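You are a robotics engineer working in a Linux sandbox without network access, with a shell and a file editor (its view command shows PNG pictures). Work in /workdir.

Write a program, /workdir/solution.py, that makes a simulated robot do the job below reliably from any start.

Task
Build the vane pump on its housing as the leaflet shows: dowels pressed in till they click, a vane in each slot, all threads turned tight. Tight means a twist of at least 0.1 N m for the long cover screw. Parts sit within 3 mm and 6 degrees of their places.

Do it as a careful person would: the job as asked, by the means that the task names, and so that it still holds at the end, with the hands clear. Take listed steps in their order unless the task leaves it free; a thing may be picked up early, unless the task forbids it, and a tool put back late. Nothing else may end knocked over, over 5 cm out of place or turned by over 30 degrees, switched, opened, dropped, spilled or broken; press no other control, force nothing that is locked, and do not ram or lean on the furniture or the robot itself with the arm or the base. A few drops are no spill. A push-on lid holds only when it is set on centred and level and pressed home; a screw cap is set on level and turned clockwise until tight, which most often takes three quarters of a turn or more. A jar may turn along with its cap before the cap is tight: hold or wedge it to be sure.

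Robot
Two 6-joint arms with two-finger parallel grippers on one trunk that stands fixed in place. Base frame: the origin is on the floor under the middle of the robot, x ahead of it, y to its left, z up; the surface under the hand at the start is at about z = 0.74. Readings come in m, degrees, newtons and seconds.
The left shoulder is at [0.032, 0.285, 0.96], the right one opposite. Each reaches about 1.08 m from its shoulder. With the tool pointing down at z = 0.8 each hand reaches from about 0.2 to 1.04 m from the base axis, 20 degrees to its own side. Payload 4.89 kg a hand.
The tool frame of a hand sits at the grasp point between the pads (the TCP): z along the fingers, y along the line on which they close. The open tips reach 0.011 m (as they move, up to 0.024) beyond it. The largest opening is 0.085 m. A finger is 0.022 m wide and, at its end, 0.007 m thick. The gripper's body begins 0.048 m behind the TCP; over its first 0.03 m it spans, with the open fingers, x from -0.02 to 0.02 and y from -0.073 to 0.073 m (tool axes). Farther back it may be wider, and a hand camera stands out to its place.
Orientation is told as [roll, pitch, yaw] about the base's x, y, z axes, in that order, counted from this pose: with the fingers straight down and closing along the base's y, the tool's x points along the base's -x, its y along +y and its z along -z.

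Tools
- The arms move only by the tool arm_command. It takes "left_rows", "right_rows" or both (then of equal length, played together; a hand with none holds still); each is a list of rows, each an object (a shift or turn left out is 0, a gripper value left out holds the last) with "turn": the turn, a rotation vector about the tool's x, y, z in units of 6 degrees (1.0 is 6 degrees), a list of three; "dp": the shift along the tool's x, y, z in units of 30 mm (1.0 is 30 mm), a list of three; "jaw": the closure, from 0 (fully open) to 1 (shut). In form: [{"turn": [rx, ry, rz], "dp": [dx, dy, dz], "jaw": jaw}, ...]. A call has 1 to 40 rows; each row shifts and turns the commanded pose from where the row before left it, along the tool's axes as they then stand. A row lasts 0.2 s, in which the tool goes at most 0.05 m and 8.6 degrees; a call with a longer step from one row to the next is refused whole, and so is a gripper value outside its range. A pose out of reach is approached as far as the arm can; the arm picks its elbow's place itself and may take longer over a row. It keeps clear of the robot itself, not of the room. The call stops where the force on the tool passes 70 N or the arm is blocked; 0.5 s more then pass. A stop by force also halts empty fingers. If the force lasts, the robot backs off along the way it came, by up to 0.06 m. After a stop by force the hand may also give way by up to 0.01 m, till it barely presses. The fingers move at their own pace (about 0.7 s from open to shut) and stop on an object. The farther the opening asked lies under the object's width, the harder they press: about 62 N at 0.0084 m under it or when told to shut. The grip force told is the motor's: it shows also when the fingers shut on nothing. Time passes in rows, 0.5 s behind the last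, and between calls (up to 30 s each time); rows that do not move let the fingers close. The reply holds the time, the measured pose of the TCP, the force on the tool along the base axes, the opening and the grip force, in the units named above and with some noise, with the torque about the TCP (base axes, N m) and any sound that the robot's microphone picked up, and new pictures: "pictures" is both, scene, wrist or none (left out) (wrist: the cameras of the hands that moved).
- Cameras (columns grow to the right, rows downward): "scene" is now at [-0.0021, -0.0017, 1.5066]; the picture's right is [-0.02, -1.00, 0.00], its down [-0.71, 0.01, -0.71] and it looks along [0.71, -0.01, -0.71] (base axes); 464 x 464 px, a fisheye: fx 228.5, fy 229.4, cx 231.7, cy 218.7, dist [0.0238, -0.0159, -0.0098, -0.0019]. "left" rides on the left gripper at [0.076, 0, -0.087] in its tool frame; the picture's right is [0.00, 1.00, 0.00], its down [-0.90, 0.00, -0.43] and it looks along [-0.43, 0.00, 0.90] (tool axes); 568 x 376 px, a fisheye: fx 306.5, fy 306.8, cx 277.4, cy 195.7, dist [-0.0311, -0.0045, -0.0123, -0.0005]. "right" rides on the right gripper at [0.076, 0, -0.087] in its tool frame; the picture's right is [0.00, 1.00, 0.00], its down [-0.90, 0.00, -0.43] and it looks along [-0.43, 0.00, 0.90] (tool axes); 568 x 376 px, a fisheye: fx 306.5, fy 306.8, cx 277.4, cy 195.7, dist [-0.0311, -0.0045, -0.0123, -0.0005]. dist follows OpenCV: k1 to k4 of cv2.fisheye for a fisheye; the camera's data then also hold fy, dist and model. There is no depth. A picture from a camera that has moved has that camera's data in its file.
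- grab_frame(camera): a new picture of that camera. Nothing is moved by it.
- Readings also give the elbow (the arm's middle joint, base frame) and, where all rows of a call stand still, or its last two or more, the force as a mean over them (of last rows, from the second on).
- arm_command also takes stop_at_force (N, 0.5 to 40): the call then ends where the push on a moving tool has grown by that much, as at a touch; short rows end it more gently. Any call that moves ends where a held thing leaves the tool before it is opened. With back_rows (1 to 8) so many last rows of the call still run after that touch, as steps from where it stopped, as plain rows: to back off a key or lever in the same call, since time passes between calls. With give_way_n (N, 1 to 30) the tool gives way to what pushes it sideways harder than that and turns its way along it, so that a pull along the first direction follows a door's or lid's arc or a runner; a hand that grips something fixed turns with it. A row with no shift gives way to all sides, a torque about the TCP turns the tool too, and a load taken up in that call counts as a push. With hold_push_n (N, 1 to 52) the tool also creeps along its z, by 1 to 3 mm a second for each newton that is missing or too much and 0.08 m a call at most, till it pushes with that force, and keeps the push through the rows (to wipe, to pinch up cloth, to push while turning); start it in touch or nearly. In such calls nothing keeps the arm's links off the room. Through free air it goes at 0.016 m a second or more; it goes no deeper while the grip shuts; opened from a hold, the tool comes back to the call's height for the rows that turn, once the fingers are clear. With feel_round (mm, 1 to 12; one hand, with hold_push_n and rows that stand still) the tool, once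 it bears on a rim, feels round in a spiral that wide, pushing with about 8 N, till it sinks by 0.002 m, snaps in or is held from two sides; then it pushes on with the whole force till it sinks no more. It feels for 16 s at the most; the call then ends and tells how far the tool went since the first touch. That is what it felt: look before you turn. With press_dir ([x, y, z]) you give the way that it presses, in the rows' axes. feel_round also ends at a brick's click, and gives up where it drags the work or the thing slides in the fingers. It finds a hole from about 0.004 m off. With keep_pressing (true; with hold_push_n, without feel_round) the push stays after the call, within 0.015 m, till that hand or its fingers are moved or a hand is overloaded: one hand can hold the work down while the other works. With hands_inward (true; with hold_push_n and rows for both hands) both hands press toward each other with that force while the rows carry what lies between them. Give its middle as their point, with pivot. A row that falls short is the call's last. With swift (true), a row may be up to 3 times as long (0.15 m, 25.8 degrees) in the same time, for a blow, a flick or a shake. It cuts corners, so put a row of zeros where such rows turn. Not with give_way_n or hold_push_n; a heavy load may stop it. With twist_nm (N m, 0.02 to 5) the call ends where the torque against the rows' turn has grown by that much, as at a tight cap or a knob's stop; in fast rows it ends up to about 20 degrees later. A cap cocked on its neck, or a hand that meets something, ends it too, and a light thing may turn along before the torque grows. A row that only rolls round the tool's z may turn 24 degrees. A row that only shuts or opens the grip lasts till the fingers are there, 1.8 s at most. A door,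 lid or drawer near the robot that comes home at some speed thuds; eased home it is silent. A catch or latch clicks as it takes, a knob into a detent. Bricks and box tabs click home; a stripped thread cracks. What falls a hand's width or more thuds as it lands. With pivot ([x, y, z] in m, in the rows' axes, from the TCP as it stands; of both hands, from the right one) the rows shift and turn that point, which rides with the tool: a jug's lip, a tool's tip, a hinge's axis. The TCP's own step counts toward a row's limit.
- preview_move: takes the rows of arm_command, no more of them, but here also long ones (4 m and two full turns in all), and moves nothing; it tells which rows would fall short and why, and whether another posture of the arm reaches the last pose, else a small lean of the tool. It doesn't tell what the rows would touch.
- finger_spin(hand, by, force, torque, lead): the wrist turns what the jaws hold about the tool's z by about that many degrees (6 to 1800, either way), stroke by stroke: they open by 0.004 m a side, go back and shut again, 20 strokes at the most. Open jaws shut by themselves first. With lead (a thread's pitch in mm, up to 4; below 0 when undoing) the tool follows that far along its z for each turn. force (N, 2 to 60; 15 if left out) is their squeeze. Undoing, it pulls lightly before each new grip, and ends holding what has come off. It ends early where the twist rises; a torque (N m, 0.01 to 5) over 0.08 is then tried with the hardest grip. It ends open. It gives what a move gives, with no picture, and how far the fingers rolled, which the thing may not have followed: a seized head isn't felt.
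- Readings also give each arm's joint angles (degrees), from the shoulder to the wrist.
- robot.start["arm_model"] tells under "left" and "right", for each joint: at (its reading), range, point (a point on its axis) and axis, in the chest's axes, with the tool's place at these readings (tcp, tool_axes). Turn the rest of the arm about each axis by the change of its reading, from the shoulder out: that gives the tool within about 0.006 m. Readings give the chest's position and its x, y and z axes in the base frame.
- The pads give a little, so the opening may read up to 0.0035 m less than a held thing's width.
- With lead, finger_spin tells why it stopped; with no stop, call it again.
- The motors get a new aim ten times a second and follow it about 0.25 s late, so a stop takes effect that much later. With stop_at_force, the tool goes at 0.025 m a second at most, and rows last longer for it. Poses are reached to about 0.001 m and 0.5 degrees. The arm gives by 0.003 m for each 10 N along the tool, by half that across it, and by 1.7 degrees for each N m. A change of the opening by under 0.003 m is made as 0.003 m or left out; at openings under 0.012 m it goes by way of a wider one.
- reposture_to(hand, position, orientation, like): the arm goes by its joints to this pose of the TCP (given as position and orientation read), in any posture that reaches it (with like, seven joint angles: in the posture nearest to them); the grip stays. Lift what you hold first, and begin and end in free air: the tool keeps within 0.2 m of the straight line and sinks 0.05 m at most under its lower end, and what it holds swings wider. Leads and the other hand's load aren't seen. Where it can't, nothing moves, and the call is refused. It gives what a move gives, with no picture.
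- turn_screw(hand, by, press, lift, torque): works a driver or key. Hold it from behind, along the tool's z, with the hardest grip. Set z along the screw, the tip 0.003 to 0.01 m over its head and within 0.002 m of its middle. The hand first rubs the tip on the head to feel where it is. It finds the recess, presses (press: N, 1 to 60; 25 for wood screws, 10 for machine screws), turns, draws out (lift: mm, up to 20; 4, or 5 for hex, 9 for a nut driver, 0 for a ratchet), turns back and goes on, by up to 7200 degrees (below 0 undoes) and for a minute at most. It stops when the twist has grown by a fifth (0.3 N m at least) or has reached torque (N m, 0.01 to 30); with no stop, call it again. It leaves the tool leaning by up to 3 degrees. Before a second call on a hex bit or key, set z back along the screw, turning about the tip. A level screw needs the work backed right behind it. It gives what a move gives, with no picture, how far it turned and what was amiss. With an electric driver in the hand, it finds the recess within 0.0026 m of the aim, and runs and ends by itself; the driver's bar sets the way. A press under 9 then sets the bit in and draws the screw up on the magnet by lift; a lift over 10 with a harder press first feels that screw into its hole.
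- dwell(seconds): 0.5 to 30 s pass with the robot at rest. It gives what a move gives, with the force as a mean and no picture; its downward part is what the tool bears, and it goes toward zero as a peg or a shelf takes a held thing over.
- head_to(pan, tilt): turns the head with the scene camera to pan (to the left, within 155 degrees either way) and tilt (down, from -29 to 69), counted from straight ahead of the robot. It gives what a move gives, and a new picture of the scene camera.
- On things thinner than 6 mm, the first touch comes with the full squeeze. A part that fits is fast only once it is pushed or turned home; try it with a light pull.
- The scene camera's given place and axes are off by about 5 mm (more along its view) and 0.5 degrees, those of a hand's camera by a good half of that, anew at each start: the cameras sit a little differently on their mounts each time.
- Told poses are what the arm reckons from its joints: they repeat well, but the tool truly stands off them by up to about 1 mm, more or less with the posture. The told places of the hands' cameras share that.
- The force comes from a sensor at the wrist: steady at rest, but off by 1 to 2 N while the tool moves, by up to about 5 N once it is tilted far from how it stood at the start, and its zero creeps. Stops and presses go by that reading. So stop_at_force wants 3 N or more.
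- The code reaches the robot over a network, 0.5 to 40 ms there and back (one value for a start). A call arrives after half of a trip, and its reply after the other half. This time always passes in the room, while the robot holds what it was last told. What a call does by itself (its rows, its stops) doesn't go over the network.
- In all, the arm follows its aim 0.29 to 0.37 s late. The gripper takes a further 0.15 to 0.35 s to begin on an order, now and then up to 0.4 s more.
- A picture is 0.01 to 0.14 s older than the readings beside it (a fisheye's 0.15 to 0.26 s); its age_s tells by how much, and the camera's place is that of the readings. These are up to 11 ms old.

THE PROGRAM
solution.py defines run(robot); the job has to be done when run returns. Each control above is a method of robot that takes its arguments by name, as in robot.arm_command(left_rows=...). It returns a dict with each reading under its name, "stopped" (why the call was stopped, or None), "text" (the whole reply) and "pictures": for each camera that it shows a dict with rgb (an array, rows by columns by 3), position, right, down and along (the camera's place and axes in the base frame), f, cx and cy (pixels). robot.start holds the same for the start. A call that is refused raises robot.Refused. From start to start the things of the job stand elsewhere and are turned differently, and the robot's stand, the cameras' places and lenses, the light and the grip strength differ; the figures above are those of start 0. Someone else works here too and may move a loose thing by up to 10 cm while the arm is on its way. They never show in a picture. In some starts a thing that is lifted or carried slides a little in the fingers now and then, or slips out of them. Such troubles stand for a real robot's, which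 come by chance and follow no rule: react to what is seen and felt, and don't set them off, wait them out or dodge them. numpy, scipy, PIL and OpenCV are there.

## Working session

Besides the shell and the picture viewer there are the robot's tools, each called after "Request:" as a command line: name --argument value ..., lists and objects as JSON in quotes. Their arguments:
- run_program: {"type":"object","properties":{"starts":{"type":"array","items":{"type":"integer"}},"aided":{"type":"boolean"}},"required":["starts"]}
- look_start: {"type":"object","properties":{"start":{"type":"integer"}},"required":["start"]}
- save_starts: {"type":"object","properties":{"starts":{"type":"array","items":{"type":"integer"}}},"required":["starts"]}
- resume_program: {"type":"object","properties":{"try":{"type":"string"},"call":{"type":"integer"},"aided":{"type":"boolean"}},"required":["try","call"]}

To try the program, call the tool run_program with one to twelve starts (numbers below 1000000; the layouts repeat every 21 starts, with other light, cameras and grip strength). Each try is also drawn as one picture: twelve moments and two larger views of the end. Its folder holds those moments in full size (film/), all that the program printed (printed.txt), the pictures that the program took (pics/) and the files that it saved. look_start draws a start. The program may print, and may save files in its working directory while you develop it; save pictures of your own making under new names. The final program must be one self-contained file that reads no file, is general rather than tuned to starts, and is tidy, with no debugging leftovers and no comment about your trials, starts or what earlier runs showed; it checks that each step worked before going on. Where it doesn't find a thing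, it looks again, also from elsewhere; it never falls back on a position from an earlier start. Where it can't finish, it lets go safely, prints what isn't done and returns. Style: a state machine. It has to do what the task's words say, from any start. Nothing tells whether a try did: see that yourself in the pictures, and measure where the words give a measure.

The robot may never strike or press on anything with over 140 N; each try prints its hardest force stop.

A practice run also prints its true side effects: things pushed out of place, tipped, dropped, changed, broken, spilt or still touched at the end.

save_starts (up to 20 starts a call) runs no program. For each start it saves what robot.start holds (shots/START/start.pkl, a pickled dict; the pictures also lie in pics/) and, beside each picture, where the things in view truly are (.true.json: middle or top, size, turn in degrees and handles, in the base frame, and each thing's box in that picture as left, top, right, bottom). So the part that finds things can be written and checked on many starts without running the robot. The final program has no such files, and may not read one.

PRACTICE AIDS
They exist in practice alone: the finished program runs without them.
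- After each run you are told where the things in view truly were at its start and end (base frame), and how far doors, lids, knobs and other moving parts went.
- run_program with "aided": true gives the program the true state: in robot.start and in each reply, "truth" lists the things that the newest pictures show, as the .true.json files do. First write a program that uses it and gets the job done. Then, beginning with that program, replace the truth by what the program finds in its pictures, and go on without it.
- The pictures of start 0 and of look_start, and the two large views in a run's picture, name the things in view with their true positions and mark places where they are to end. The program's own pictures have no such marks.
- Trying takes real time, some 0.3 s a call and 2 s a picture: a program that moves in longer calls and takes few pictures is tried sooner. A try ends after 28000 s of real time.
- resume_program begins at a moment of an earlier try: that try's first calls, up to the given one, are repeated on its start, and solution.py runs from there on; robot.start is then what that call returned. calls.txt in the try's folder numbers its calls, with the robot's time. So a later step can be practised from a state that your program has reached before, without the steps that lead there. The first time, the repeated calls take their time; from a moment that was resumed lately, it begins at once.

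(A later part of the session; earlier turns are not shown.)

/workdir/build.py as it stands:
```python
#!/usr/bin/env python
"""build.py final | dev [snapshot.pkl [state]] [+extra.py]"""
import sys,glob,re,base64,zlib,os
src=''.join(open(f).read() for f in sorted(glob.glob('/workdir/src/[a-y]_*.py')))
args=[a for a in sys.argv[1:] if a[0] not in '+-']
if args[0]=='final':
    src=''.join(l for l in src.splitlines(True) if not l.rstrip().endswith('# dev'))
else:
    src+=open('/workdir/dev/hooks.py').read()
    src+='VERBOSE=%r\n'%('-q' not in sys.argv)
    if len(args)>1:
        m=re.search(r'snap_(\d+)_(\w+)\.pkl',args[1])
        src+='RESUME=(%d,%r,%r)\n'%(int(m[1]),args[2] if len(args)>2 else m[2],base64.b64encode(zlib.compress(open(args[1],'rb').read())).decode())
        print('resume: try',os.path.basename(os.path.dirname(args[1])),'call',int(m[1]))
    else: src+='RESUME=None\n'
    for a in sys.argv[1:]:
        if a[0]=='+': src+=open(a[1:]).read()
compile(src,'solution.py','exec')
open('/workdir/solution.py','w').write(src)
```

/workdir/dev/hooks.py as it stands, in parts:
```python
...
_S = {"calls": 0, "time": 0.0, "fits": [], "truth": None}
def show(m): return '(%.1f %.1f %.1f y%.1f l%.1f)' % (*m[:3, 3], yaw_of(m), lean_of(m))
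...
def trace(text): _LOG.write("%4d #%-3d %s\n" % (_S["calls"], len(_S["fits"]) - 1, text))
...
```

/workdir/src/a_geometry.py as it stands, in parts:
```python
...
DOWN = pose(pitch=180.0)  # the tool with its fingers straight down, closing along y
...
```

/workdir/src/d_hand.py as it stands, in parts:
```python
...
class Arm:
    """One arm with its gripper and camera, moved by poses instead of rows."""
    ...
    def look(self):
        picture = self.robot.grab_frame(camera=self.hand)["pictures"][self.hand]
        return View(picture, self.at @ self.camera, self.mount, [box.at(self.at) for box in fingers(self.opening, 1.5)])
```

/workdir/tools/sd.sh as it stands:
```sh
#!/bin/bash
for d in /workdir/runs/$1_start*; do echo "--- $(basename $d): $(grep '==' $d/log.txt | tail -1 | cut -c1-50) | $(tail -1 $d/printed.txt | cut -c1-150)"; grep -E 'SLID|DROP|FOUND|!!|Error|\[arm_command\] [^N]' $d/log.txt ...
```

```bash
cd /workdir; cat dev/hooks.py; cat tools/pc.py; grep -n -B1 -A6 'SCREW' src/b_shapes.py | cut -c1-170 | head -70
```

```text
# ---- development hooks
import pickle as _pickle, base64 as _b64, zlib as _zlib, traceback as _tb, time as _time
_S = {"calls": 0, "time": 0.0, "fits": [], "truth": None}
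def show(m): return '(%.1f %.1f %.1f y%.1f l%.1f)' % (*m[:3, 3], yaw_of(m), lean_of(m))
_LOG = open("log.txt", "w", buffering=1)
def trace(text): _LOG.write("%4d #%-3d %s\n" % (_S["calls"], len(_S["fits"]) - 1, text))
class _Robot:
    def __init__(s, r): s._r = r; s.start = r.start; s.Refused = r.Refused
    def __getattr__(s, n):
        f = getattr(s._r, n)
        def g(**k):
            _S["calls"] += 1
            if _S["calls"] - _S.get("first", 0) > _S.get("most", 1100): raise RuntimeError("dev guard: too many calls")
            r = f(**k)
            _S["time"] = r.get("time", _S["time"])
            if r.get("truth"): _S["truth"] = r["truth"]
            extra = [l for l in r["text"].split("\n") if n != "grab_frame" and not l.startswith(("time", "left_", "right_", "chest", "head", "stopped", "Stopped")) and l.strip() and "joints allow" not in l and "stops so far" not in l]
            st = r.get("stopped")
            if st and "changed by as much as was asked" in st: st = None
            extra = [l for l in extra if l != r.get("stopped")]
            if st or extra: trace("      [%s] %s %s" % (n, str(st)[:250], " | ".join(extra)[:400]))
            return r
        return g
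_view_init = View.__init__
def _vi(self, *a): _view_init(self, *a); self.call = _S["calls"]
View.__init__ = _vi
_fit = fit
def _shape_data(sh): return dict(name=sh.name, face=sh.face, more=sh.more, period=sh.period, rods=[vars(r) for r in sh.rods], solids=[(b.frame, b.half) for b in sh.solids], cores=[(b.frame, b.half) for b in sh.cores])
def fit(views, shape, guess, *a, **k):
    k.update(zip(("play", "reaches", "boxes"), a))
    vs = [dict(call=v.call, told=v.told.copy(), mount=v.mount.copy(), screens=[(b.frame, b.half) for b in v.screens]) for v in views]
    r = _fit(views, shape, guess, **k)
    if shape.tilt or len(_S["fits"]) > 1500: return r
    if "boxes" in k: k = dict(k, boxes=[(b.frame, b.half) for b in k["boxes"]])
    _S["fits"].append(dict(call=_S["calls"], views=vs, shape=_shape_data(shape), guess=guess.copy(), k=k, pose=r.pose.copy(), support=r.support, seen=r.seen))
    return r
def _sn(v): return v.name + ("%.0f/%.0f" % (v.tilt, v.height) if v.tilt else "")
_SHAPES = {_sn(v): v for v in list(globals().values()) if isinstance(v, Shape)}
class _P(_pickle.Pickler):
    def persistent_id(s, o):
        if isinstance(o, Shape) and _SHAPES.get(_sn(o)) is o: return "S" + _sn(o)
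        if isinstance(o, _Robot): return "R"
        if isinstance(o, type) and o.__name__ in globals() and globals()[o.__name__] is o and o.__module__ == __name__: return "C" + o.__name__
        if isinstance(o, dict) and "text" in o and "stopped" in o: return "D"
_NAMES = {"housing": "vane pump housing", "lip seal": "lip seal", "port plate": "bronze port plate", "cam ring": "cam ring", "rotor": "slotted rotor", "cover": "vane pump cover", "vane": "carbon vane", "dowel": "stepped dowel", "screw": "long cover screw", "driver": "electric cross screwdriver"}
_look = Workplace.look
def _lk(self, arm):
    v = _look(self, arm)
    T = _S["truth"]
    if T:
        for th in self.bench.things:
            if th.strayed or th.shape.name not in _NAMES or (th.host is not None and th.host.grip is not None): continue
            c = carry(th.pose, (0, 0, 153 if th.shape is DRIVER else th.shape.height / 2))
            ts = [t for t in T if t["name"] == _NAMES[th.shape.name]]
            if not ts: continue
            t = min(ts, key=lambda t: size(1000 * np.array(t["centre"]) - c)); d = 1000 * np.array(t["centre"]) - c
            many = th.shape in (VANE, DOWEL, SCREW)
            if th is arm.held:
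                if size(d) > 2.2 or t["tilt"] > (3 if th.shape is VANE else 2): trace(f"   ?? HELD {th.shape.name} off(tool) {np.round(arm.at[:3, :3].T @ d, 1)} tilt {t['tilt']} dyaw {wrapped(t['yaw'] - yaw_of(th.pose), th.shape.period or 1):.0f}")
            elif (size(d) > 8 and not many) or t["tilt"] > 3:
                key = (id(th), tuple(t["centre"]))
                if key not in _S: _S[key] = 1; trace(f"   ?? MOVED {th.shape.name} by {np.round(d)} at {t['centre']} yaw {t['yaw']} tilt {t['tilt']}")
    return v
Workplace.look = _lk
def snapshot(job, state):
    if state == "choose": return
    if state not in ("take_stock", "calibrate"): job.overview = []
    trace("== %s  t=%.0f cpu=%.0f" % (state, _S["time"], _time.process_time()))
    with open("snap_%04d_%s.pkl" % (_S["calls"], state), "wb") as f: _P(f).dump(job.__dict__)
def run(robot):
    robot = _Robot(robot)
    job = Job.__new__(Job)
    try:
        if RESUME:
            import io
            class U(_pickle.Unpickler):
                def persistent_load(s, p): return {"S": lambda: _SHAPES[p[1:]], "R": lambda: robot, "C": lambda: globals()[p[1:]], "D": lambda: robot.start}[p[0]]()
            try: job.__init__(robot)
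            except KeyError: pass
            job.__dict__.update(U(io.BytesIO(_zlib.decompress(_b64.b64decode(RESUME[2])))).load())
            _S["calls"] = _S["first"] = RESUME[0]
            job.run(RESUME[1])
        else:
            job.__init__(robot); job.run()
    except Exception as e: trace(_tb.format_exc()); print("EXC", repr(e))
    finally: _pickle.dump(_S["fits"], open("fits.pkl", "wb"))

_release = Workplace.release
def _rl(self, arm, m, widen):
    if _S["truth"]: self.look(arm)
    return _release(self, arm, m, widen)
Workplace.release = _rl

_seen = []
_alook = Arm.look
def _al(self):
    v = _alook(self); _seen[:] = (_S["truth"] or []) + _seen[:60]; return v
Arm.look = _al
def _truths(kind, pool=None):
    return [(np.round(1000 * np.array(t["centre"])).astype(int).tolist(), t["yaw"], t["tilt"]) for t in (pool or _S["truth"] or []) if t["name"] == _NAMES[kind.name]]
_found = Job.found
def _fd(self, thing, shape, m):
    r = _found(self, thing, shape, m)
    c = carry(m @ thing.shape.lie, (0, 0, thing.shape.upright.height / 2))
    ts = sorted(_truths(thing.shape.upright), key=lambda t: size(np.array(t[0]) - c))
    trace(f"   FOUND {thing.shape.name} {thing.shape.tilt} {np.round(c, 1)} yaw {yaw_of(m):.0f} host {thing.host and thing.host.shape.name} truth {ts[:1]}")
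    return r
Job.found = _fd
_likely = likely_lies
def likely_lies(views, kind, xs, ys, bench):
    r = _likely(views, kind, xs, ys, bench); boxes = bench.boxes()
    _S["n"] = _S.get("n", 0) + 1
    d = dict(kind=kind.name, xs=xs, ys=ys, boxes=[(b.frame, b.half) for b in boxes], truth=_truths(kind),
             views=[dict(told=v.told, mount=v.mount, screens=[(b.frame, b.half) for b in v.screens]) for v in views])
    _pickle.dump(d, open("lies_%02d.pkl" % _S["n"], "wb"))
    trace(f"      lies {_S['n']}: " + "; ".join(f"{s.tilt:.0f} ({m.pose[0,3]:.0f} {m.pose[1,3]:.0f} {m.pose[2,3]:.0f} y{yaw_of(m.pose):.0f}) {m.support:.2f}" for m, s in r[:3])
          + f" truth {[t for t in d['truth'] if t[2] > 3 or kind not in (VANE, DOWEL, SCREW)]}")
    return r
"""pc.py RUN call call ... [box=x0,y0,x1,y1] [S=2] [C=4]: the pictures of those calls, cropped"""
import sys,glob,cv2,numpy as np
o=dict(box='0,0,568,376',S='1',C='3'); o.update(a.split('=') for a in sys.argv[2:] if '=' in a)
d=glob.glob('/workdir/runs/%s*'%sys.argv[1])[0]
calls=[int(l.split()[0]) for l in open(d+'/calls.txt') if 'grab_frame' in l]
fs=[f for f in sorted(glob.glob(d+'/pics/*.png')) if '/000_' not in f]
calls=calls[-len(fs):]; x0,y0,x1,y1=map(int,o['box'].split(',')); ims=[]
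for a in sys.argv[2:]:
    if '=' in a: continue
    i=int(np.abs(np.array(calls)-int(a)).argmin()); im=cv2.imread(fs[i])[y0:y1,x0:x1]
    im=cv2.resize((255*(im/255)**.75).astype(np.uint8),None,fx=float(o['S']),fy=float(o['S']),interpolation=cv2.INTER_CUBIC)[::-1,::-1].copy()
    cv2.putText(im,str(calls[i]),(3,14),0,.5,(0,255,255)); ims.append(im)
C=min(int(o['C']),len(ims))
while len(ims)%C: ims.append(ims[0]*0)
cv2.imwrite('/workdir/view/a.png',np.vstack([np.hstack(ims[i:i+C]) for i in range(0,len(ims),C)]))
38-DOWEL_HOLES = ((34.0, -16.0), (-34.0, 16.0))
39:SCREW_HOLES = ((37.0, 4.0), (-37.0, -4.0))
40-
41-
42-def face(z, dowel_radius, screw_radius, length=91.6, width=57.6):
43-    """What all the stacked parts have in common: the outline and the four holes."""
44-    return np.vstack([outline(length, width, z, 15.0)] + [arc(x, y, z, dowel_radius) for x, y in DOWEL_HOLES]
45:                     + [arc(x, y, z, screw_radius) for x, y in SCREW_HOLES])
46-
47-
48-def ports(z):
49-    return all_round(np.vstack([arc(0, 0, z, 17.0, 28, 62), arc(0, 0, z, 22.0, 28, 62)]), 4)
50-
51-
--
159-             cores=[block(11.6, 4.6, 0.2, 19.8)])
160:SCREW = Shape("screw", arc(0, 0, 48, 5.25, spacing=1.0), [block(11, 11, 45, 49), block(6, 6, 0, 49)], period=0.0,
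161-              rods=[Rod(2.7, 0.5, 42.0, foot=True)], cores=round_core(4.5, 45, 47.5))
162-DOWEL_RACK = Shape("dowel rack", outline(124, 48, 23, 4.0), [block(124, 48, 0, 23)])
163-VANE_RACK = Shape("vane rack", outline(116, 72, 11, 4.0), [block(116, 72, 0, 11)])
164:SCREW_RACK = Shape("screw rack", outline(73, 28.5, 32, 4.5), [block(73, 29, 0, 32)])
165-STAND = Shape("driver's stand", np.vstack([outline(105, 70, 70, 1.0), arc(0, 0, 70, 5.0)]), [block(105, 70, 0, 70)],
166-              more=[outline(105, 70, 0, 1.0, 6.0)], cores=[block(104, 69, 0.5, 69.5)])
167-CROSS = [line((1.5, y, 220), (5.25, y, 220), 1.0) for y in (-1.4, 1.4)] + [line((5.25, -1.4, 220), (5.25, 1.4, 220), 1.4)]
168-LABEL = ([line((-20.6, y, 127), (-20.6, y, 189), 4.0) for y in (-13, 13)]
169-         + [line((-20.6, -13, z), (-20.6, 13, z)) for z in (125.5, 190.5)])
170-DRIVER = Shape("driver", all_round(np.vstack(CROSS), 4),
--
174-ROTOR_RODS = (Rod(6.0, 0.6, 19.0, foot=True), Rod(20.8, 19.0, 38.7, True, True), Rod(6.0, 38.7, 50.4, crown=True))
175:SCREW_RODS = (Rod(2.7, 0.3, 45.0, foot=True), Rod(5.25, 45.0, 48.5, True, True))
176-DOWEL_RODS = (Rod(2.9, 0.4, 9.5, foot=True), Rod(3.8, 11.0, 42.0), Rod(2.7, 45.0, 45.5, crown=True))
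177-SEAL_RODS = (Rod(12.0, 0.0, 8.0, True, True),)
178-ROTOR_TIPPED = Toppled(ROTOR, 51.0, 20.2, ROTOR_RODS)
179-ROTOR_ON_RIM = Toppled(ROTOR, 90.0, 20.7, ROTOR_RODS)
180-ROTOR_OVER = Toppled(ROTOR, 141.4, 23.3, ROTOR_RODS)
181-SEAL_ON_RIM = Toppled(SEAL, 90.0, 12.0, SEAL_RODS)
--
184-DOWEL_LEANING = Toppled(DOWEL, 36.0, 16.0, DOWEL_RODS)  # with its stub caught in the mouth of a hole
185:SCREW_LYING = Toppled(SCREW, 86.8, 4.1, SCREW_RODS)
186:SCREW_OVER = Toppled(SCREW, 180.0, 24.5, SCREW_RODS, period=0.0)
187-VANE_FLAT = Toppled(VANE, 90.0, 2.5, spin=90.0, period=180.0)
188-VANE_ON_EDGE = Toppled(VANE, 90.0, 6.0, period=180.0)
189:TOPPLED = (ROTOR_TIPPED, ROTOR_ON_RIM, ROTOR_OVER, SEAL_ON_RIM, SEAL_OVER, DOWEL_LYING, SCREW_LYING, SCREW_OVER,
190-           VANE_FLAT, VANE_ON_EDGE)
191-
192-
193-def lies_of(shape):
194-    """All the ways in which that kind of thing can rest, the more upright first."""
195-    return [shape.upright] + [other for other in TOPPLED if other.upright is shape.upright]
```

```bash
cd /workdir; python tools/pc.py 051_start20 473 479 481 493 500 502 box=140,60,430,376 S=1.5 C=3; sed -n '493,503p' runs/051_start20/calls.txt | cut -c1-260
```

```text
493 907.4 s grab_frame
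494 909.3 s arm_command
495 911.1 s arm_command
496 912.4 s arm_command
497 914.1 s arm_command
498 916.2 s arm_command
499 919.7 s arm_command
500 919.7 s grab_frame
501 921.5 s arm_command
502 921.5 s grab_frame
503 923.7 s arm_command
```

View /workdir/view/a.png

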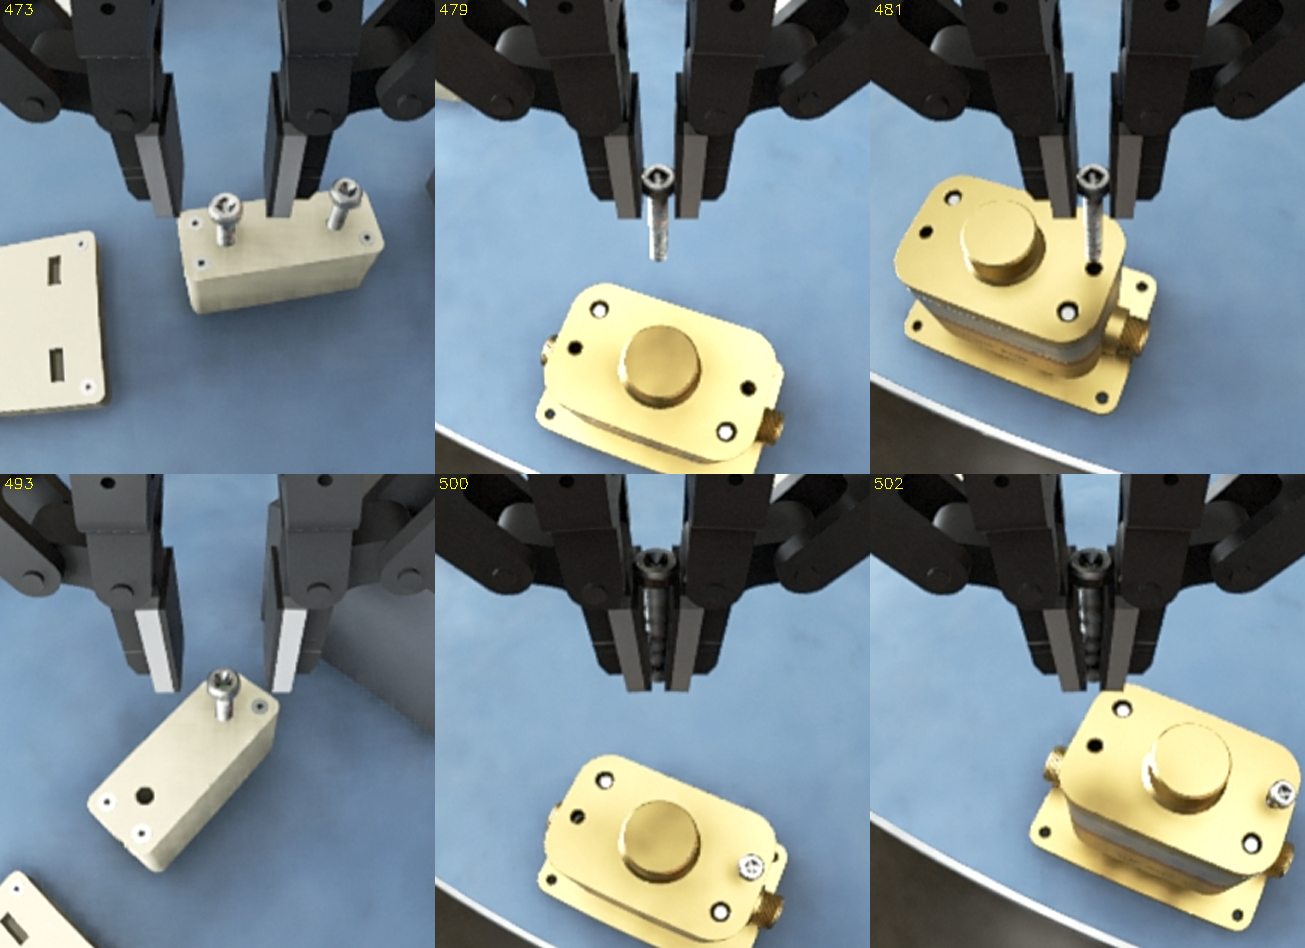

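```bash
cd /workdir; cat dev/stop.py; cat > dev/o.py <<'EOF'
_tn = Arm.take_note
def _tn2(self, reply):
    r = _tn(self, reply)
    trace(f"      at {show(self.at @ DOWN)} open {self.opening:.1f} g {reply[self.hand + '_gripper_force']} F {self.force}")
    return r
Arm.take_note = _tn2
_mv = Arm.move
def _mv2(self, *stops, **k):
    trace("      move " + " ".join(show(s @ DOWN) for s in stops))
    _mv(self, *stops, **k)
    if self.held: self.look()
Arm.move = _mv2
_S["most"] = 16
EOF
./build.py dev runs/051_start20/snap_0489_set_screw.pkl +dev/o.py -q
```

```text
_choose = Job.choose
def _ch(self):
    s = _choose(self)
    _S["chosen"] = _S.get("chosen", 0) + s.startswith(("set_", "tighten"))
    return "done" if _S["chosen"] > STOP_AFTER else s
Job.choose = _ch
resume: try 051_start20 call 489
```

Request:
resume_program --try "051_start20" --call 489

```text
start 20: the program ran to its end; ended at 921 s after 16 calls; force stops 0; side effects: vp screw is still touched; picture: runs/052_start20/film.png
truly, at the start (base frame, m): vane pump housing middle [0.929, 0.07, 0.757], turned 4.0 degrees; lip seal middle [0.748, 0.187, 0.744], turned 177.0 degrees; bronze port plate middle [0.78, 0.059, 0.744], turned -132.0 degrees; cam ring middle [0.787, -0.112, 0.75], turned 170.0 degrees; slotted rotor middle [0.804, 0.278, 0.761], turned 86.0 degrees; carbon vane middle [0.84, -0.23, 0.754], turned 0.0 degrees; carbon vane middle [0.84, -0.27, 0.754], turned 0.0 degrees; carbon vane middle [0.84, -0.31, 0.754], turned 0.0 degrees; carbon vane middle [0.88, -0.23, 0.754], turned 0.0 degrees; carbon vane middle [0.88, -0.27, 0.754], turned 0.0 degrees; carbon vane middle [0.88, -0.31, 0.754], turned 0.0 degrees; vane pump cover middle [0.724, -0.318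, 0.752], turned 39.0 degrees; stepped dowel middle [0.87, 0.208, 0.776], turned -90.0 degrees; stepped dowel middle [0.87, 0.174, 0.776], turned -90.0 degrees; long cover screw middle [0.87, -0.38, 0.768], turned -90.0 degrees; long cover screw middle [0.87, -0.42, 0.768], turned -90.0 degrees
truly, at the end (base frame, m): vane pump housing middle [0.672, -0.05, 0.757], turned -91.0 degrees; lip seal middle [0.672, -0.05, 0.77], turned 148.0 degrees; bronze port plate middle [0.672, -0.05, 0.778], turned -91.0 degrees; cam ring middle [0.672, -0.05, 0.792], turned -91.0 degrees; slotted rotor middle [0.672, -0.049, 0.788], turned 88.0 degrees; carbon vane middle [0.659, -0.056, 0.792], turned 28.0 degrees; carbon vane middle [0.66, -0.042, 0.792], turned -32.0 degrees; carbon vane middle [0.672, -0.064, 0.792], turned 88.0 degrees; carbon vane middle [0.672, -0.035, 0.792], turned -92.0 degrees; carbon vane middle [0.684, -0.057, 0.792], turned 148.0 degrees; carbon vane middle [0.686, -0.042, 0.792], turned 28.0 degrees; vane pump cover middle [0.672, -0.049, 0.814], turned 89.0 degrees; stepped dowel middle [0.688, -0.016, 0.787], turned -105.0 degrees; stepped dowel middle [0.655, -0.083, 0.787], turned -105.0 degrees; long cover screw middle [0.675, -0.087, 0.798], turned -58.0 degrees; long cover screw middle [0.668, -0.012, 0.883], turned -21.0 degrees
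EXC RuntimeError('dev guard: too many calls')
```

```bash
cd /workdir; cut -c1-170 runs/052_start20/log.txt | head -42; python tools/pc.py 052_start20 499 501 502 504 box=140,60,430,376 S=1.1 C=4
```

```text
 489 #-1  == set_screw  t=0 cpu=1
 489 #-1     plan right take (869.8 -419.4 810.6 y-49.9 l0.0) put (668.5 -12.8 840.6 y39.0 l0.0)
 489 #-1        move (869.8 -419.4 880.6 y-49.9 l0.0)
 490 #-1        at (869.2 -419.8 880.7 y-50.1 l0.0) open 23.9 g 0.0 F [0.3 0.5 0.1]
 491 #0      locate screw rack (869.9 -399.4 739.9 y89.9 l0.0) moved [ 0.08 -0.17 -0.11] sup 1.00 seen 1.00
 491 #0         move (869.9 -419.4 825.6 y-50.1 l0.0)
 492 #0         at (869.0 -419.9 825.6 y-50.1 l0.0) open 23.9 g 0.1 F [0.3 0.2 0. ]
 493 #1      locate screw (869.1 -419.8 744.0 y89.9 l0.0) moved [-0.44  0.8   0.  ] sup 0.80 seen 0.56
 493 #1         move (869.1 -419.8 829.6 y-50.1 l0.0) (869.1 -419.8 825.6 y-50.1 l0.0)
 494 #1         at (868.2 -419.8 825.7 y-50.1 l0.0) open 23.9 g 0.1 F [ 0.1 -0.1  0.4]
 494 #1         move (871.6 -419.8 829.6 y-50.1 l0.0) (869.1 -419.8 825.6 y-50.1 l0.0)
 495 #1         at (868.4 -419.8 825.6 y-50.1 l0.0) open 23.9 g 0.1 F [0.8 0.1 0.2]
 495 #1      settle 1 miss 0.70 [ 0.44 -0.54  0.01  0.    0.    0.04]
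 496 #1         at (868.8 -419.9 811.0 y-50.1 l0.0) open 23.9 g 0.0 F [ 0.3  0.  -0.1]
 497 #1         at (868.8 -419.9 811.0 y-50.1 l0.0) open 10.7 g 63.4 F [0.3 0.  0.3]
 497 #1      gripped screw opening 10.7 63.4 N off [ 0.11 -0.   -0.39  0.    0.    0.  ] F [0.3 0.  0.3]
 497 #1         move (869.1 -419.8 858.6 y-50.1 l0.0)
 498 #1         at (868.5 -419.9 858.0 y-50.1 l0.0) open 10.7 g 63.7 F [ 0.3  0.  -0.9]
 499 #1         move (703.8 -35.6 912.0 y24.0 l0.0)
 500 #1         at (704.1 -34.8 911.9 y23.9 l0.2) open 9.2 g 62.5 F [ 0.5 -0.6 -0.3]
 502 #2      pump [-0.57 -0.18  0.31] sup 0.95 seen 0.74
 502 #9      in hand screw 0.1 0.74 of [0.14 0.   0.   0.   0.   0.   0.  ]
 502 #9         move (668.0 -12.2 889.0 y24.3 l0.0)
 503 #9         at (668.3 -12.0 889.6 y24.4 l0.3) open 9.2 g 61.2 F [ 0.8 -0.1 -0.1]
 505 #16     in hand screw 0.2 0.73 of [0.28 0.17 0.21 0.21 0.26 0.19 0.27]
 505 #16        move (680.0 100.0 855.0 y30.5 l0.0)
 506 #16  Traceback (most recent call last):
  File "solution.py", line 2183, in run
    job.run(RESUME[1])
    ~~~~~~~^^^^^^^^^^^
  File "solution.py", line 1647, in run
    state = getattr(self, state)()
  File "solution.py", line 2076, in set_screw
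    self.build_in(self.spares(SCREW)[0], turned_alike(SCREW, pose(x, y, 27)), 45.0, rest=7.0, force=6.0)
    ~~~~~~~~~~~~~^^^^^^^^^^^^^^^^^^^^^^^^^^^^^^^^^^^^^^^^^^^^^^^^^^^^^^^^^^^^^^^^^^^^^^^^^^^^^^^^^^^^^^^
  File "solution.py", line 1968, in build_in
    arm, place = self.bring(thing, places, entry, rest)
                 ~~~~~~~~~~^^^^^^^^^^^^^^^^^^^^^^^^^^^^
  File "solution.py", line 1959, in bring
    self.shed(arm)
    ~~~~~~~~~^^^^^
  File "solution.py", line 1476, in shed
```

View /workdir/view/a.png

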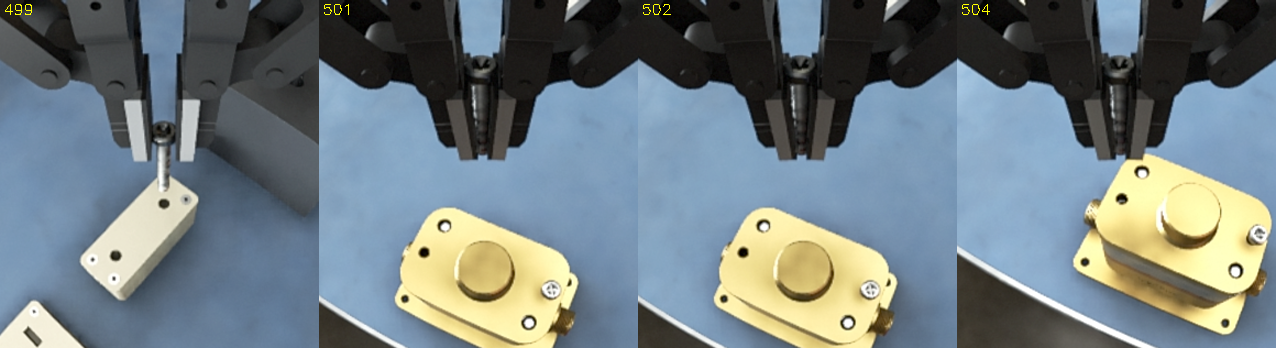

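```bash
cd /workdir; ./build.py dev -q
```

```text
(no output)
```

Request:
run_program --starts '[42,43,44,45,46,47,48,49]'

```text
start 42: the program ran to its end; ended at 1088 s after 543 calls; force stops 1, the hardest at 70 N; side effects: none; picture: runs/053_start42/film.png
truly, at the start (base frame, m): vane pump housing middle [0.761, -0.256, 0.757], turned -158.0 degrees; lip seal middle [0.979, 0.449, 0.744], turned 163.0 degrees; bronze port plate middle [0.736, 0.361, 0.744], turned -107.0 degrees; cam ring middle [0.747, -0.009, 0.75], turned -33.0 degrees; slotted rotor middle [0.715, 0.138, 0.765], turned 98.0 degrees; carbon vane middle [0.84, -0.12, 0.754], turned 0.0 degrees; carbon vane middle [0.84, -0.16, 0.754], turned 0.0 degrees; carbon vane middle [0.88, -0.16, 0.754], turned 0.0 degrees; vane pump cover middle [0.837, 0.147, 0.752], turned -127.0 degrees; stepped dowel middle [0.87, 0.358, 0.776], turned -90.0 degrees; stepped dowel middle [0.87, 0.324, 0.776], turned -90.0 degrees; long cover screw middle [0.87, -0.23, 0.768], turned -90.0 degrees; long cover screw middle [0.87, -0.27, 0.768], turned -90.0 degrees; electric cross screwdriver middle [0.85, -0.371, 0.899], turned 0.0 degrees; way bar (green end pushed in: it drives in; red: o middle [0.85, -0.375, 0.848], slid to 0.005 (shut -0.005, open 0.005); electric cross screwdriver shaft middle [0.85, -0.37, 0.795], turned to 0.0 degrees (shut 0.0, open 360.0)
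truly, at the end (base frame, m): vane pump housing middle [0.681, -0.121, 0.757], turned -90.0 degrees; bronze port plate middle [0.681, -0.121, 0.778], turned 90.0 degrees; cam ring middle [0.682, -0.121, 0.792], turned -90.0 degrees; vane pump cover middle [0.682, -0.121, 0.814], turned 89.0 degrees; stepped dowel middle [0.665, -0.155, 0.787], turned -140.0 degrees; stepped dowel middle [0.698, -0.087, 0.787], turned -136.0 degrees; long cover screw middle [0.678, -0.084, 0.792], turned -98.0 degrees; long cover screw middle [0.685, -0.158, 0.792], turned -53.0 degrees; electric cross screwdriver middle [0.852, -0.372, 0.899], turned 1.0 degrees; way bar (green end pushed in: it drives in; red: o middle [0.851, -0.376, 0.848], slid to 0.005 (shut -0.005, open 0.005); electric cross screwdriver shaft middle [0.851, -0.37, 0.795], turned to -4395.1 degrees (shut 0.0, open 360.0)
truly, parts that move: way bar (green end pushed in: it drives in; red: o slides from -5 (shut) to 5 (open) mm: 5 at the start, 5 to 5 on the way, 5 at the end; electric cross screwdriver shaft turns from 0 (shut) to 360 (open) degrees: 0 at the start, -4395.1 to 0 on the way, -4395.1 at the end
set_vane: the vane has left the fingers
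set_vane: the vane has left the fingers
The pump is built.

start 43: the program ran to its end; ended at 1044 s after 546 calls; force stops 0; side effects: none; picture: runs/053_start43/film.png
truly, at the start (base frame, m): vane pump housing middle [0.714, 0.054, 0.757], turned 23.0 degrees; lip seal middle [0.947, 0.214, 0.744], turned -56.0 degrees; bronze port plate middle [0.783, 0.338, 0.744], turned 126.0 degrees; cam ring middle [0.931, 0.05, 0.75], turned -85.0 degrees; slotted rotor middle [0.822, 0.218, 0.765], turned 171.0 degrees; carbon vane middle [0.84, -0.17, 0.754], turned 0.0 degrees; carbon vane middle [0.84, -0.21, 0.754], turned 0.0 degrees; carbon vane middle [0.88, -0.21, 0.754], turned 0.0 degrees; vane pump cover middle [0.747, -0.272, 0.752], turned -33.0 degrees; stepped dowel middle [0.87, 0.308, 0.776], turned -90.0 degrees; stepped dowel middle [0.87, 0.274, 0.776], turned -90.0 degrees; long cover screw middle [0.87, -0.28, 0.768], turned -90.0 degrees; long cover screw middle [0.87, -0.32, 0.768], turned -90.0 degrees; electric cross screwdriver middle [0.85, -0.421, 0.899], turned 0.0 degrees; way bar (green end pushed in: it drives in; red: o middle [0.85, -0.426, 0.848], slid to 0.005 (shut -0.005, open 0.005)
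truly, at the end (base frame, m): vane pump housing middle [0.691, -0.05, 0.757], turned 89.0 degrees; bronze port plate middle [0.691, -0.05, 0.778], turned 88.0 degrees; cam ring middle [0.691, -0.05, 0.792], turned -92.0 degrees; slotted rotor middle [0.691, -0.05, 0.788], turned 151.0 degrees; carbon vane middle [0.679, -0.058, 0.792], turned 31.0 degrees; carbon vane middle [0.679, -0.044, 0.792], turned -30.0 degrees; carbon vane middle [0.691, -0.036, 0.792], turned -89.0 degrees; carbon vane middle [0.704, -0.057, 0.792], turned 151.0 degrees; carbon vane middle [0.704, -0.042, 0.792], turned 31.0 degrees; vane pump cover middle [0.691, -0.05, 0.814], turned 88.0 degrees; stepped dowel middle [0.674, -0.084, 0.787], turned -137.0 degrees; stepped dowel middle [0.708, -0.017, 0.787], turned -122.0 degrees; long cover screw middle [0.688, -0.013, 0.792], turned -101.0 degrees; long cover screw middle [0.694, -0.087, 0.792], turned -37.0 degrees; electric cross screwdriver middle [0.852, -0.423, 0.899], turned 0.0 degrees; way bar (green end pushed in: it drives in; red: o middle [0.851, -0.427, 0.848], slid to 0.005 (shut -0.005, open 0.005)
truly, parts that move: way bar (green end pushed in: it drives in; red: o slides from -5 (shut) to 5 (open) mm: 5 at the start, 5 to 5 on the way, 5 at the end; electric cross screwdriver shaft turns from 0 (shut) to 360 (open) degrees: 0 at the start, 0 to 0 on the way, 0 at the end
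set_dowel: the dowel has shifted in the fingers
set_ring: the cam ring is not where it was
The pump is built.

start 44: the program ran to its end; ended at 813 s after 426 calls; force stops 0; side effects: none; picture: runs/053_start44/film.png
truly, at the start (base frame, m): vane pump housing middle [0.736, 0.171, 0.757], turned -129.0 degrees; lip seal middle [0.932, 0.435, 0.744], turned -51.0 degrees; bronze port plate middle [0.749, 0.419, 0.744], turned -26.0 degrees; cam ring middle [0.91, 0.226, 0.75], turned 51.0 degrees; slotted rotor middle [0.805, 0.308, 0.765], turned 17.0 degrees; carbon vane middle [0.84, -0.07, 0.754], turned 0.0 degrees; carbon vane middle [0.84, -0.11, 0.754], turned 0.0 degrees; vane pump cover middle [0.683, -0.135, 0.752], turned -85.0 degrees; stepped dowel middle [0.87, 0.408, 0.776], turned -90.0 degrees; stepped dowel middle [0.87, 0.374, 0.776], turned -90.0 degrees; long cover screw middle [0.87, -0.18, 0.768], turned -90.0 degrees; long cover screw middle [0.87, -0.22, 0.768], turned -90.0 degrees; electric cross screwdriver middle [0.85, -0.321, 0.899], turned 0.0 degrees; way bar (green end pushed in: it drives in; red: o middle [0.85, -0.326, 0.848], slid to 0.005 (shut -0.005, open 0.005); electric cross screwdriver shaft middle [0.85, -0.32, 0.795], turned to 0.0 degrees (shut 0.0, open 360.0)
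truly, at the end (base frame, m): vane pump housing middle [0.692, 0.021, 0.757], turned 89.0 degrees; bronze port plate middle [0.692, 0.021, 0.778], turned -91.0 degrees; cam ring middle [0.692, 0.021, 0.792], turned -91.0 degrees; vane pump cover middle [0.692, 0.021, 0.814], turned -91.0 degrees; stepped dowel middle [0.708, 0.055, 0.787], turned -121.0 degrees; stepped dowel middle [0.676, -0.013, 0.787], turned -121.0 degrees; long cover screw middle [0.696, -0.016, 0.792], turned -99.0 degrees; long cover screw middle [0.688, 0.058, 0.792], turned -34.0 degrees; electric cross screwdriver middle [0.85, -0.323, 0.899], turned 1.0 degrees; way bar (green end pushed in: it drives in; red: o middle [0.85, -0.327, 0.848], slid to 0.005 (shut -0.005, open 0.005)
truly, parts that move: way bar (green end pushed in: it drives in; red: o slides from -5 (shut) to 5 (open) mm: 5 at the start, 5 to 5 on the way, 5 at the end; electric cross screwdriver shaft turns from 0 (shut) to 360 (open) degrees: 0 at the start, -4390.9 to 0 on the way, -4390.9 at the end
The pump is built.

start 45: the program ran to its end; ended at 845 s after 452 calls; force stops 0; side effects: none; picture: runs/053_start45/film.png
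truly, at the start (base frame, m): vane pump housing middle [0.809, 0.035, 0.757], turned 125.0 degrees; lip seal middle [0.947, 0.083, 0.744], turned 124.0 degrees; bronze port plate middle [0.942, 0.229, 0.744], turned 95.0 degrees; cam ring middle [0.675, 0.291, 0.75], turned 22.0 degrees; slotted rotor middle [0.71, 0.17, 0.765], turned 32.0 degrees; carbon vane middle [0.84, -0.12, 0.754], turned 0.0 degrees; carbon vane middle [0.84, -0.16, 0.754], turned 0.0 degrees; vane pump cover middle [0.685, -0.141, 0.752], turned -23.0 degrees; stepped dowel middle [0.87, 0.358, 0.776], turned -90.0 degrees; stepped dowel middle [0.87, 0.324, 0.776], turned -90.0 degrees; long cover screw middle [0.87, -0.23, 0.768], turned -90.0 degrees; long cover screw middle [0.87, -0.27, 0.768], turned -90.0 degrees; electric cross screwdriver middle [0.85, -0.371, 0.899], turned 0.0 degrees; way bar (green end pushed in: it drives in; red: o middle [0.85, -0.376, 0.848], slid to 0.005 (shut -0.005, open 0.005)
truly, at the end (base frame, m): vane pump housing middle [0.69, 0.01, 0.757], turned 90.0 degrees; bronze port plate middle [0.69, 0.011, 0.778], turned 90.0 degrees; cam ring middle [0.69, 0.011, 0.792], turned -90.0 degrees; vane pump cover middle [0.69, 0.011, 0.814], turned -90.0 degrees; stepped dowel middle [0.674, -0.023, 0.787], turned -121.0 degrees; stepped dowel middle [0.706, 0.045, 0.787], turned -123.0 degrees; long cover screw middle [0.686, 0.047, 0.792], turned -100.0 degrees; long cover screw middle [0.694, -0.027, 0.792], turned -34.0 degrees; electric cross screwdriver middle [0.849, -0.369, 0.899], turned 0.0 degrees; way bar (green end pushed in: it drives in; red: o middle [0.849, -0.374, 0.849], slid to 0.005 (shut -0.005, open 0.005)
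truly, parts that move: way bar (green end pushed in: it drives in; red: o slides from -5 (shut) to 5 (open) mm: 5 at the start, 5 to 5 on the way, 5 at the end; electric cross screwdriver shaft turns from 0 (shut) to 360 (open) degrees: 0 at the start, -4481.9 to 0 on the way, -4481.9 at the end
The pump is built.

start 46: the program ran to its end; ended at 964 s after 509 calls; force stops 0; side effects: none; picture: runs/053_start46/film.png
truly, at the start (base frame, m): vane pump housing middle [0.705, 0.167, 0.757], turned -22.0 degrees; lip seal middle [0.652, -0.041, 0.744], turned 88.0 degrees; bronze port plate middle [0.758, 0.298, 0.744], turned 150.0 degrees; cam ring middle [0.923, 0.087, 0.75], turned 150.0 degrees; slotted rotor middle [0.883, 0.28, 0.765], turned -61.0 degrees; carbon vane middle [0.84, -0.03, 0.754], turned 0.0 degrees; carbon vane middle [0.84, -0.07, 0.754], turned 0.0 degrees; carbon vane middle [0.84, -0.11, 0.754], turned 0.0 degrees; carbon vane middle [0.88, -0.03, 0.754], turned 0.0 degrees; carbon vane middle [0.88, -0.07, 0.754], turned 0.0 degrees; carbon vane middle [0.88, -0.11, 0.754], turned 0.0 degrees; vane pump cover middle [0.747, -0.002, 0.752], turned 7.0 degrees; stepped dowel middle [0.87, 0.408, 0.776], turned -90.0 degrees; stepped dowel middle [0.87, 0.374, 0.776], turned -90.0 degrees; long cover screw middle [0.87, -0.18, 0.768], turned -90.0 degrees; long cover screw middle [0.87, -0.22, 0.768], turned -90.0 degrees
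truly, at the end (base frame, m): vane pump housing middle [0.669, 0.062, 0.757], turned -90.0 degrees; bronze port plate middle [0.669, 0.061, 0.778], turned 90.0 degrees; cam ring middle [0.669, 0.061, 0.792], turned 90.0 degrees; slotted rotor middle [0.669, 0.062, 0.788], turned -91.0 degrees; carbon vane middle [0.657, 0.054, 0.792], turned 29.0 degrees; carbon vane middle [0.657, 0.069, 0.792], turned -30.0 degrees; carbon vane middle [0.67, 0.076, 0.792], turned -91.0 degrees; carbon vane middle [0.682, 0.054, 0.792], turned 149.0 degrees; carbon vane middle [0.683, 0.069, 0.792], turned 29.0 degrees; vane pump cover middle [0.669, 0.062, 0.814], turned 90.0 degrees; stepped dowel middle [0.653, 0.028, 0.787], turned -121.0 degrees; stepped dowel middle [0.685, 0.096, 0.787], turned -121.0 degrees; long cover screw middle [0.665, 0.099, 0.792], turned -97.0 degrees; long cover screw middle [0.673, 0.025, 0.792], turned -40.0 degrees; electric cross screwdriver middle [0.852, -0.322, 0.899], turned 1.0 degrees; way bar (green end pushed in: it drives in; red: o middle [0.851, -0.326, 0.848], slid to 0.005 (shut -0.005, open 0.005)
truly, parts that move: way bar (green end pushed in: it drives in; red: o slides from -5 (shut) to 5 (open) mm: 5 at the start, 5 to 5 on the way, 5 at the end; electric cross screwdriver shaft turns from 0 (shut) to 360 (open) degrees: 0 at the start, 0 to 0 on the way, 0 at the end
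calibrate: the cover is not under the fingers
The pump is built.

start 47: the program ran to its end; ended at 711 s after 381 calls; force stops 0; side effects: none; picture: runs/053_start47/film.png
truly, at the start (base frame, m): vane pump housing middle [0.985, 0.011, 0.757], turned -97.0 degrees; lip seal middle [1.085, 0.277, 0.744], turned -157.0 degrees; bronze port plate middle [0.805, 0.267, 0.744], turned -17.0 degrees; cam ring middle [0.852, 0.024, 0.75], turned -77.0 degrees; slotted rotor middle [0.755, 0.006, 0.765], turned 175.0 degrees; carbon vane middle [0.89, -0.18, 0.754], turned 0.0 degrees; carbon vane middle [0.89, -0.22, 0.754], turned 0.0 degrees; carbon vane middle [0.89, -0.26, 0.754], turned 0.0 degrees; carbon vane middle [0.93, -0.18, 0.754], turned 0.0 degrees; carbon vane middle [0.93, -0.22, 0.754], turned 0.0 degrees; carbon vane middle [0.93, -0.26, 0.754], turned 0.0 degrees; vane pump cover middle [0.772, -0.16, 0.752], turned 87.0 degrees; stepped dowel middle [0.92, 0.258, 0.776], turned -90.0 degrees; stepped dowel middle [0.92, 0.224, 0.776], turned -90.0 degrees; long cover screw middle [0.92, -0.33, 0.768], turned -90.0 degrees; long cover screw middle [0.92, -0.37, 0.768], turned -90.0 degrees
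truly, at the end (base frame, m): vane pump housing middle [0.729, -0.02, 0.757], turned -91.0 degrees; bronze port plate middle [0.729, -0.02, 0.778], turned -91.0 degrees; cam ring middle [0.79, -0.005, 0.754], turned -95.0 degrees; slotted rotor middle [0.76, 0.14, 0.765], turned 180.0 degrees; carbon vane middle [0.89, -0.18, 0.754], turned 0.0 degrees; carbon vane middle [0.89, -0.22, 0.754], turned 0.0 degrees; carbon vane middle [0.89, -0.26, 0.754], turned 0.0 degrees; carbon vane middle [0.93, -0.18, 0.754], turned 0.0 degrees; carbon vane middle [0.93, -0.22, 0.754], turned 0.0 degrees; carbon vane middle [0.93, -0.26, 0.754], turned 0.0 degrees; vane pump cover middle [0.772, -0.16, 0.752], turned 87.0 degrees; stepped dowel middle [0.712, -0.054, 0.787], turned -102.0 degrees; stepped dowel middle [0.745, 0.014, 0.787], turned -105.0 degrees; long cover screw middle [0.92, -0.33, 0.768], turned -90.0 degrees; long cover screw middle [0.92, -0.37, 0.768], turned -90.0 degrees; electric cross screwdriver middle [0.9, -0.471, 0.899], turned 0.0 degrees
truly, parts that move: electric cross screwdriver shaft turns from 0 (shut) to 360 (open) degrees: 0 at the start, 0 to 0 on the way, 0 at the end; way bar (green end pushed in: it drives in; red: o slides from -5 (shut) to 5 (open) mm: 5 at the start, 5 to 5 on the way, 5 at the end
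set_ring: the cam ring has left the fingers
set_ring: the cam ring is out of reach
set_ring: the cam ring is out of reach
set_ring: the cam ring is out of reach
set_ring: the cam ring is out of reach
set_ring: the cam ring is out of reach
set_ring: the cam ring is out of reach
Not done: 1 x cam ring not built in; 1 x rotor not built in; 6 x vane not built in; 1 x cover not built in; 2 x screw not built in

start 48: the program ran to its end; ended at 866 s after 461 calls; force stops 0; side effects: none; picture: runs/053_start48/film.png
truly, at the start (base frame, m): vane pump housing middle [0.847, -0.048, 0.757], turned 14.0 degrees; lip seal middle [0.719, -0.013, 0.744], turned -121.0 degrees; bronze port plate middle [0.896, 0.134, 0.744], turned 105.0 degrees; cam ring middle [0.743, 0.234, 0.75], turned -98.0 degrees; slotted rotor middle [0.814, 0.076, 0.765], turned 11.0 degrees; carbon vane middle [0.89, -0.13, 0.754], turned 0.0 degrees; carbon vane middle [0.89, -0.17, 0.754], turned 0.0 degrees; carbon vane middle [0.89, -0.21, 0.754], turned 0.0 degrees; carbon vane middle [0.93, -0.17, 0.754], turned 0.0 degrees; carbon vane middle [0.93, -0.21, 0.754], turned 0.0 degrees; vane pump cover middle [0.822, -0.321, 0.752], turned -178.0 degrees; stepped dowel middle [0.92, 0.308, 0.776], turned -90.0 degrees; stepped dowel middle [0.92, 0.274, 0.776], turned -90.0 degrees; long cover screw middle [0.92, -0.28, 0.768], turned -90.0 degrees; long cover screw middle [0.92, -0.32, 0.768], turned -90.0 degrees; electric cross screwdriver middle [0.9, -0.421, 0.899], turned 0.0 degrees
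truly, at the end (base frame, m): vane pump housing middle [0.71, -0.099, 0.757], turned 90.0 degrees; bronze port plate middle [0.711, -0.099, 0.778], turned 90.0 degrees; cam ring middle [0.711, -0.099, 0.792], turned 90.0 degrees; slotted rotor middle [0.71, -0.099, 0.788], turned -32.0 degrees; carbon vane middle [0.698, -0.106, 0.792], turned 29.0 degrees; carbon vane middle [0.698, -0.091, 0.792], turned -31.0 degrees; carbon vane middle [0.724, -0.091, 0.792], turned 29.0 degrees; carbon vane middle [0.711, -0.085, 0.792], turned -91.0 degrees; vane pump cover middle [0.71, -0.099, 0.814], turned -90.0 degrees; stepped dowel middle [0.694, -0.133, 0.787], turned -136.0 degrees; stepped dowel middle [0.726, -0.065, 0.787], turned -121.0 degrees; long cover screw middle [0.706, -0.062, 0.792], turned -99.0 degrees; long cover screw middle [0.714, -0.136, 0.792], turned -52.0 degrees; electric cross screwdriver middle [0.901, -0.419, 0.899], turned 0.0 degrees; way bar (green end pushed in: it drives in; red: o middle [0.901, -0.424, 0.849], slid to 0.005 (shut -0.005, open 0.005)
truly, parts that move: way bar (green end pushed in: it drives in; red: o slides from -5 (shut) to 5 (open) mm: 5 at the start, 5 to 5 on the way, 5 at the end; electric cross screwdriver shaft turns from 0 (shut) to 360 (open) degrees: 0 at the start, -4394.1 to 0 on the way, -4394.1 at the end
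The pump is built.

start 49: the program ran to its end; ended at 795 s after 436 calls; force stops 0; side effects: none; picture: runs/053_start49/film.png
truly, at the start (base frame, m): vane pump housing middle [0.905, -0.054, 0.757], turned -57.0 degrees; lip seal middle [0.91, 0.072, 0.744], turned -67.0 degrees; bronze port plate middle [0.802, 0.31, 0.744], turned 117.0 degrees; cam ring middle [0.788, 0.095, 0.75], turned -26.0 degrees; slotted rotor middle [0.96, 0.145, 0.765], turned -141.0 degrees; carbon vane middle [0.89, -0.22, 0.754], turned 0.0 degrees; carbon vane middle [0.89, -0.26, 0.754], turned 0.0 degrees; carbon vane middle [0.93, -0.26, 0.754], turned 0.0 degrees; vane pump cover middle [0.749, -0.28, 0.752], turned -144.0 degrees; stepped dowel middle [0.92, 0.258, 0.776], turned -90.0 degrees; stepped dowel middle [0.92, 0.224, 0.776], turned -90.0 degrees; long cover screw middle [0.92, -0.33, 0.768], turned -90.0 degrees; long cover screw middle [0.92, -0.37, 0.768], turned -90.0 degrees; electric cross screwdriver middle [0.9, -0.471, 0.899], turned 0.0 degrees; way bar (green end pushed in: it drives in; red: o middle [0.9, -0.475, 0.848], slid to 0.005 (shut -0.005, open 0.005)
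truly, at the end (base frame, m): vane pump housing middle [0.741, -0.05, 0.757], turned -91.0 degrees; bronze port plate middle [0.741, -0.05, 0.778], turned 89.0 degrees; cam ring middle [0.741, -0.049, 0.792], turned -91.0 degrees; slotted rotor middle [0.741, -0.05, 0.788], turned -152.0 degrees; carbon vane middle [0.74, -0.064, 0.792], turned 88.0 degrees; carbon vane middle [0.741, -0.034, 0.792], turned -92.0 degrees; vane pump cover middle [0.741, -0.049, 0.814], turned -91.0 degrees; stepped dowel middle [0.724, -0.083, 0.787], turned -105.0 degrees; stepped dowel middle [0.757, -0.016, 0.788], turned -105.0 degrees; long cover screw middle [0.737, -0.013, 0.792], turned -77.0 degrees; long cover screw middle [0.744, -0.087, 0.792], turned -52.0 degrees; electric cross screwdriver middle [0.903, -0.472, 0.899], turned 1.0 degrees; way bar (green end pushed in: it drives in; red: o middle [0.902, -0.476, 0.848], slid to 0.005 (shut -0.005, open 0.005)
truly, parts that move: way bar (green end pushed in: it drives in; red: o slides from -5 (shut) to 5 (open) mm: 5 at the start, 5 to 5 on the way, 5 at the end; electric cross screwdriver shaft turns from 0 (shut) to 360 (open) degrees: 0 at the start, -4483.9 to 0 on the way, -4483.9 at the end
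The pump is built.
```

```bash
cd /workdir; N=14 W=170 tools/sd.sh 053
```

```text
--- 053_start42:  543 #377 == done  t=1088 cpu=67 | The pump is built.
 116 [arm_command] stopped in row 4 (left hand): the force on the tool passed its limit at 70 N (the readings are from after the stop); the commanded pose is now the meas
 246 [arm_command] stopped in row 6 (right hand): the held thing left the tool; the commanded pose is now the measured one 
 258 FOUND vane 0.0 [839.9 -79.6 754. ] yaw -179 host vane rack truth []
 370 [arm_command] stopped in row 4 (right hand): the held thing left the tool; the commanded pose is now the measured one 
 400 FOUND vane 90.0 [ 889.8 -163.9  757. ] yaw 26 truth []
 421 FOUND vane 90.0 [ 759.6 -259.5  746.1] yaw 1 truth []
--- 053_start43:  546 #355 == done  t=1044 cpu=62 | The pump is built.
 139 !! set_dowel: the dowel has shifted in the fingers
 151 FOUND dowel 0.0 [799.5  40.1 763. ] yaw -0 truth []
 232 !! set_ring: the cam ring is not where it was
--- 053_start44:  426 #276 == done  t=813 cpu=39 | The pump is built.
--- 053_start45:  452 #290 == done  t=845 cpu=38 | The pump is built.
 176 ?? SLID port plate 1.2
 196 ?? SLID cam ring 0.9
 357 ?? SLID cover 1.6
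--- 053_start46:  509 #309 == done  t=964 cpu=58 | The pump is built.
  71 !! calibrate: the cover is not under the fingers
--- 053_start47:  381 #164 == done  t=712 cpu=137 | Not done: 1 x cam ring not built in; 1 x rotor not built in; 6 x vane not built in; 1 x cover not built in; 2 x screw not built in
 237 [arm_command] stopped in row 5 (left hand): the held thing left the tool; the commanded pose is now the measured one 
 250 FOUND cam ring 0.0 [791.9  -4.6 750.1] yaw 85 truth []
 250 !! set_ring: the cam ring is out of reach
 277 !! set_ring: the cam ring is out of reach
 303 !! set_ring: the cam ring is out of reach
 329 !! set_ring: the cam ring is out of reach
 355 !! set_ring: the cam ring is out of reach
 381 !! set_ring: the cam ring is out of reach
--- 053_start48:  461 #287 == done  t=866 cpu=39 | The pump is built.
--- 053_start49:  436 #276 == done  t=795 cpu=38 | The pump is built.
```

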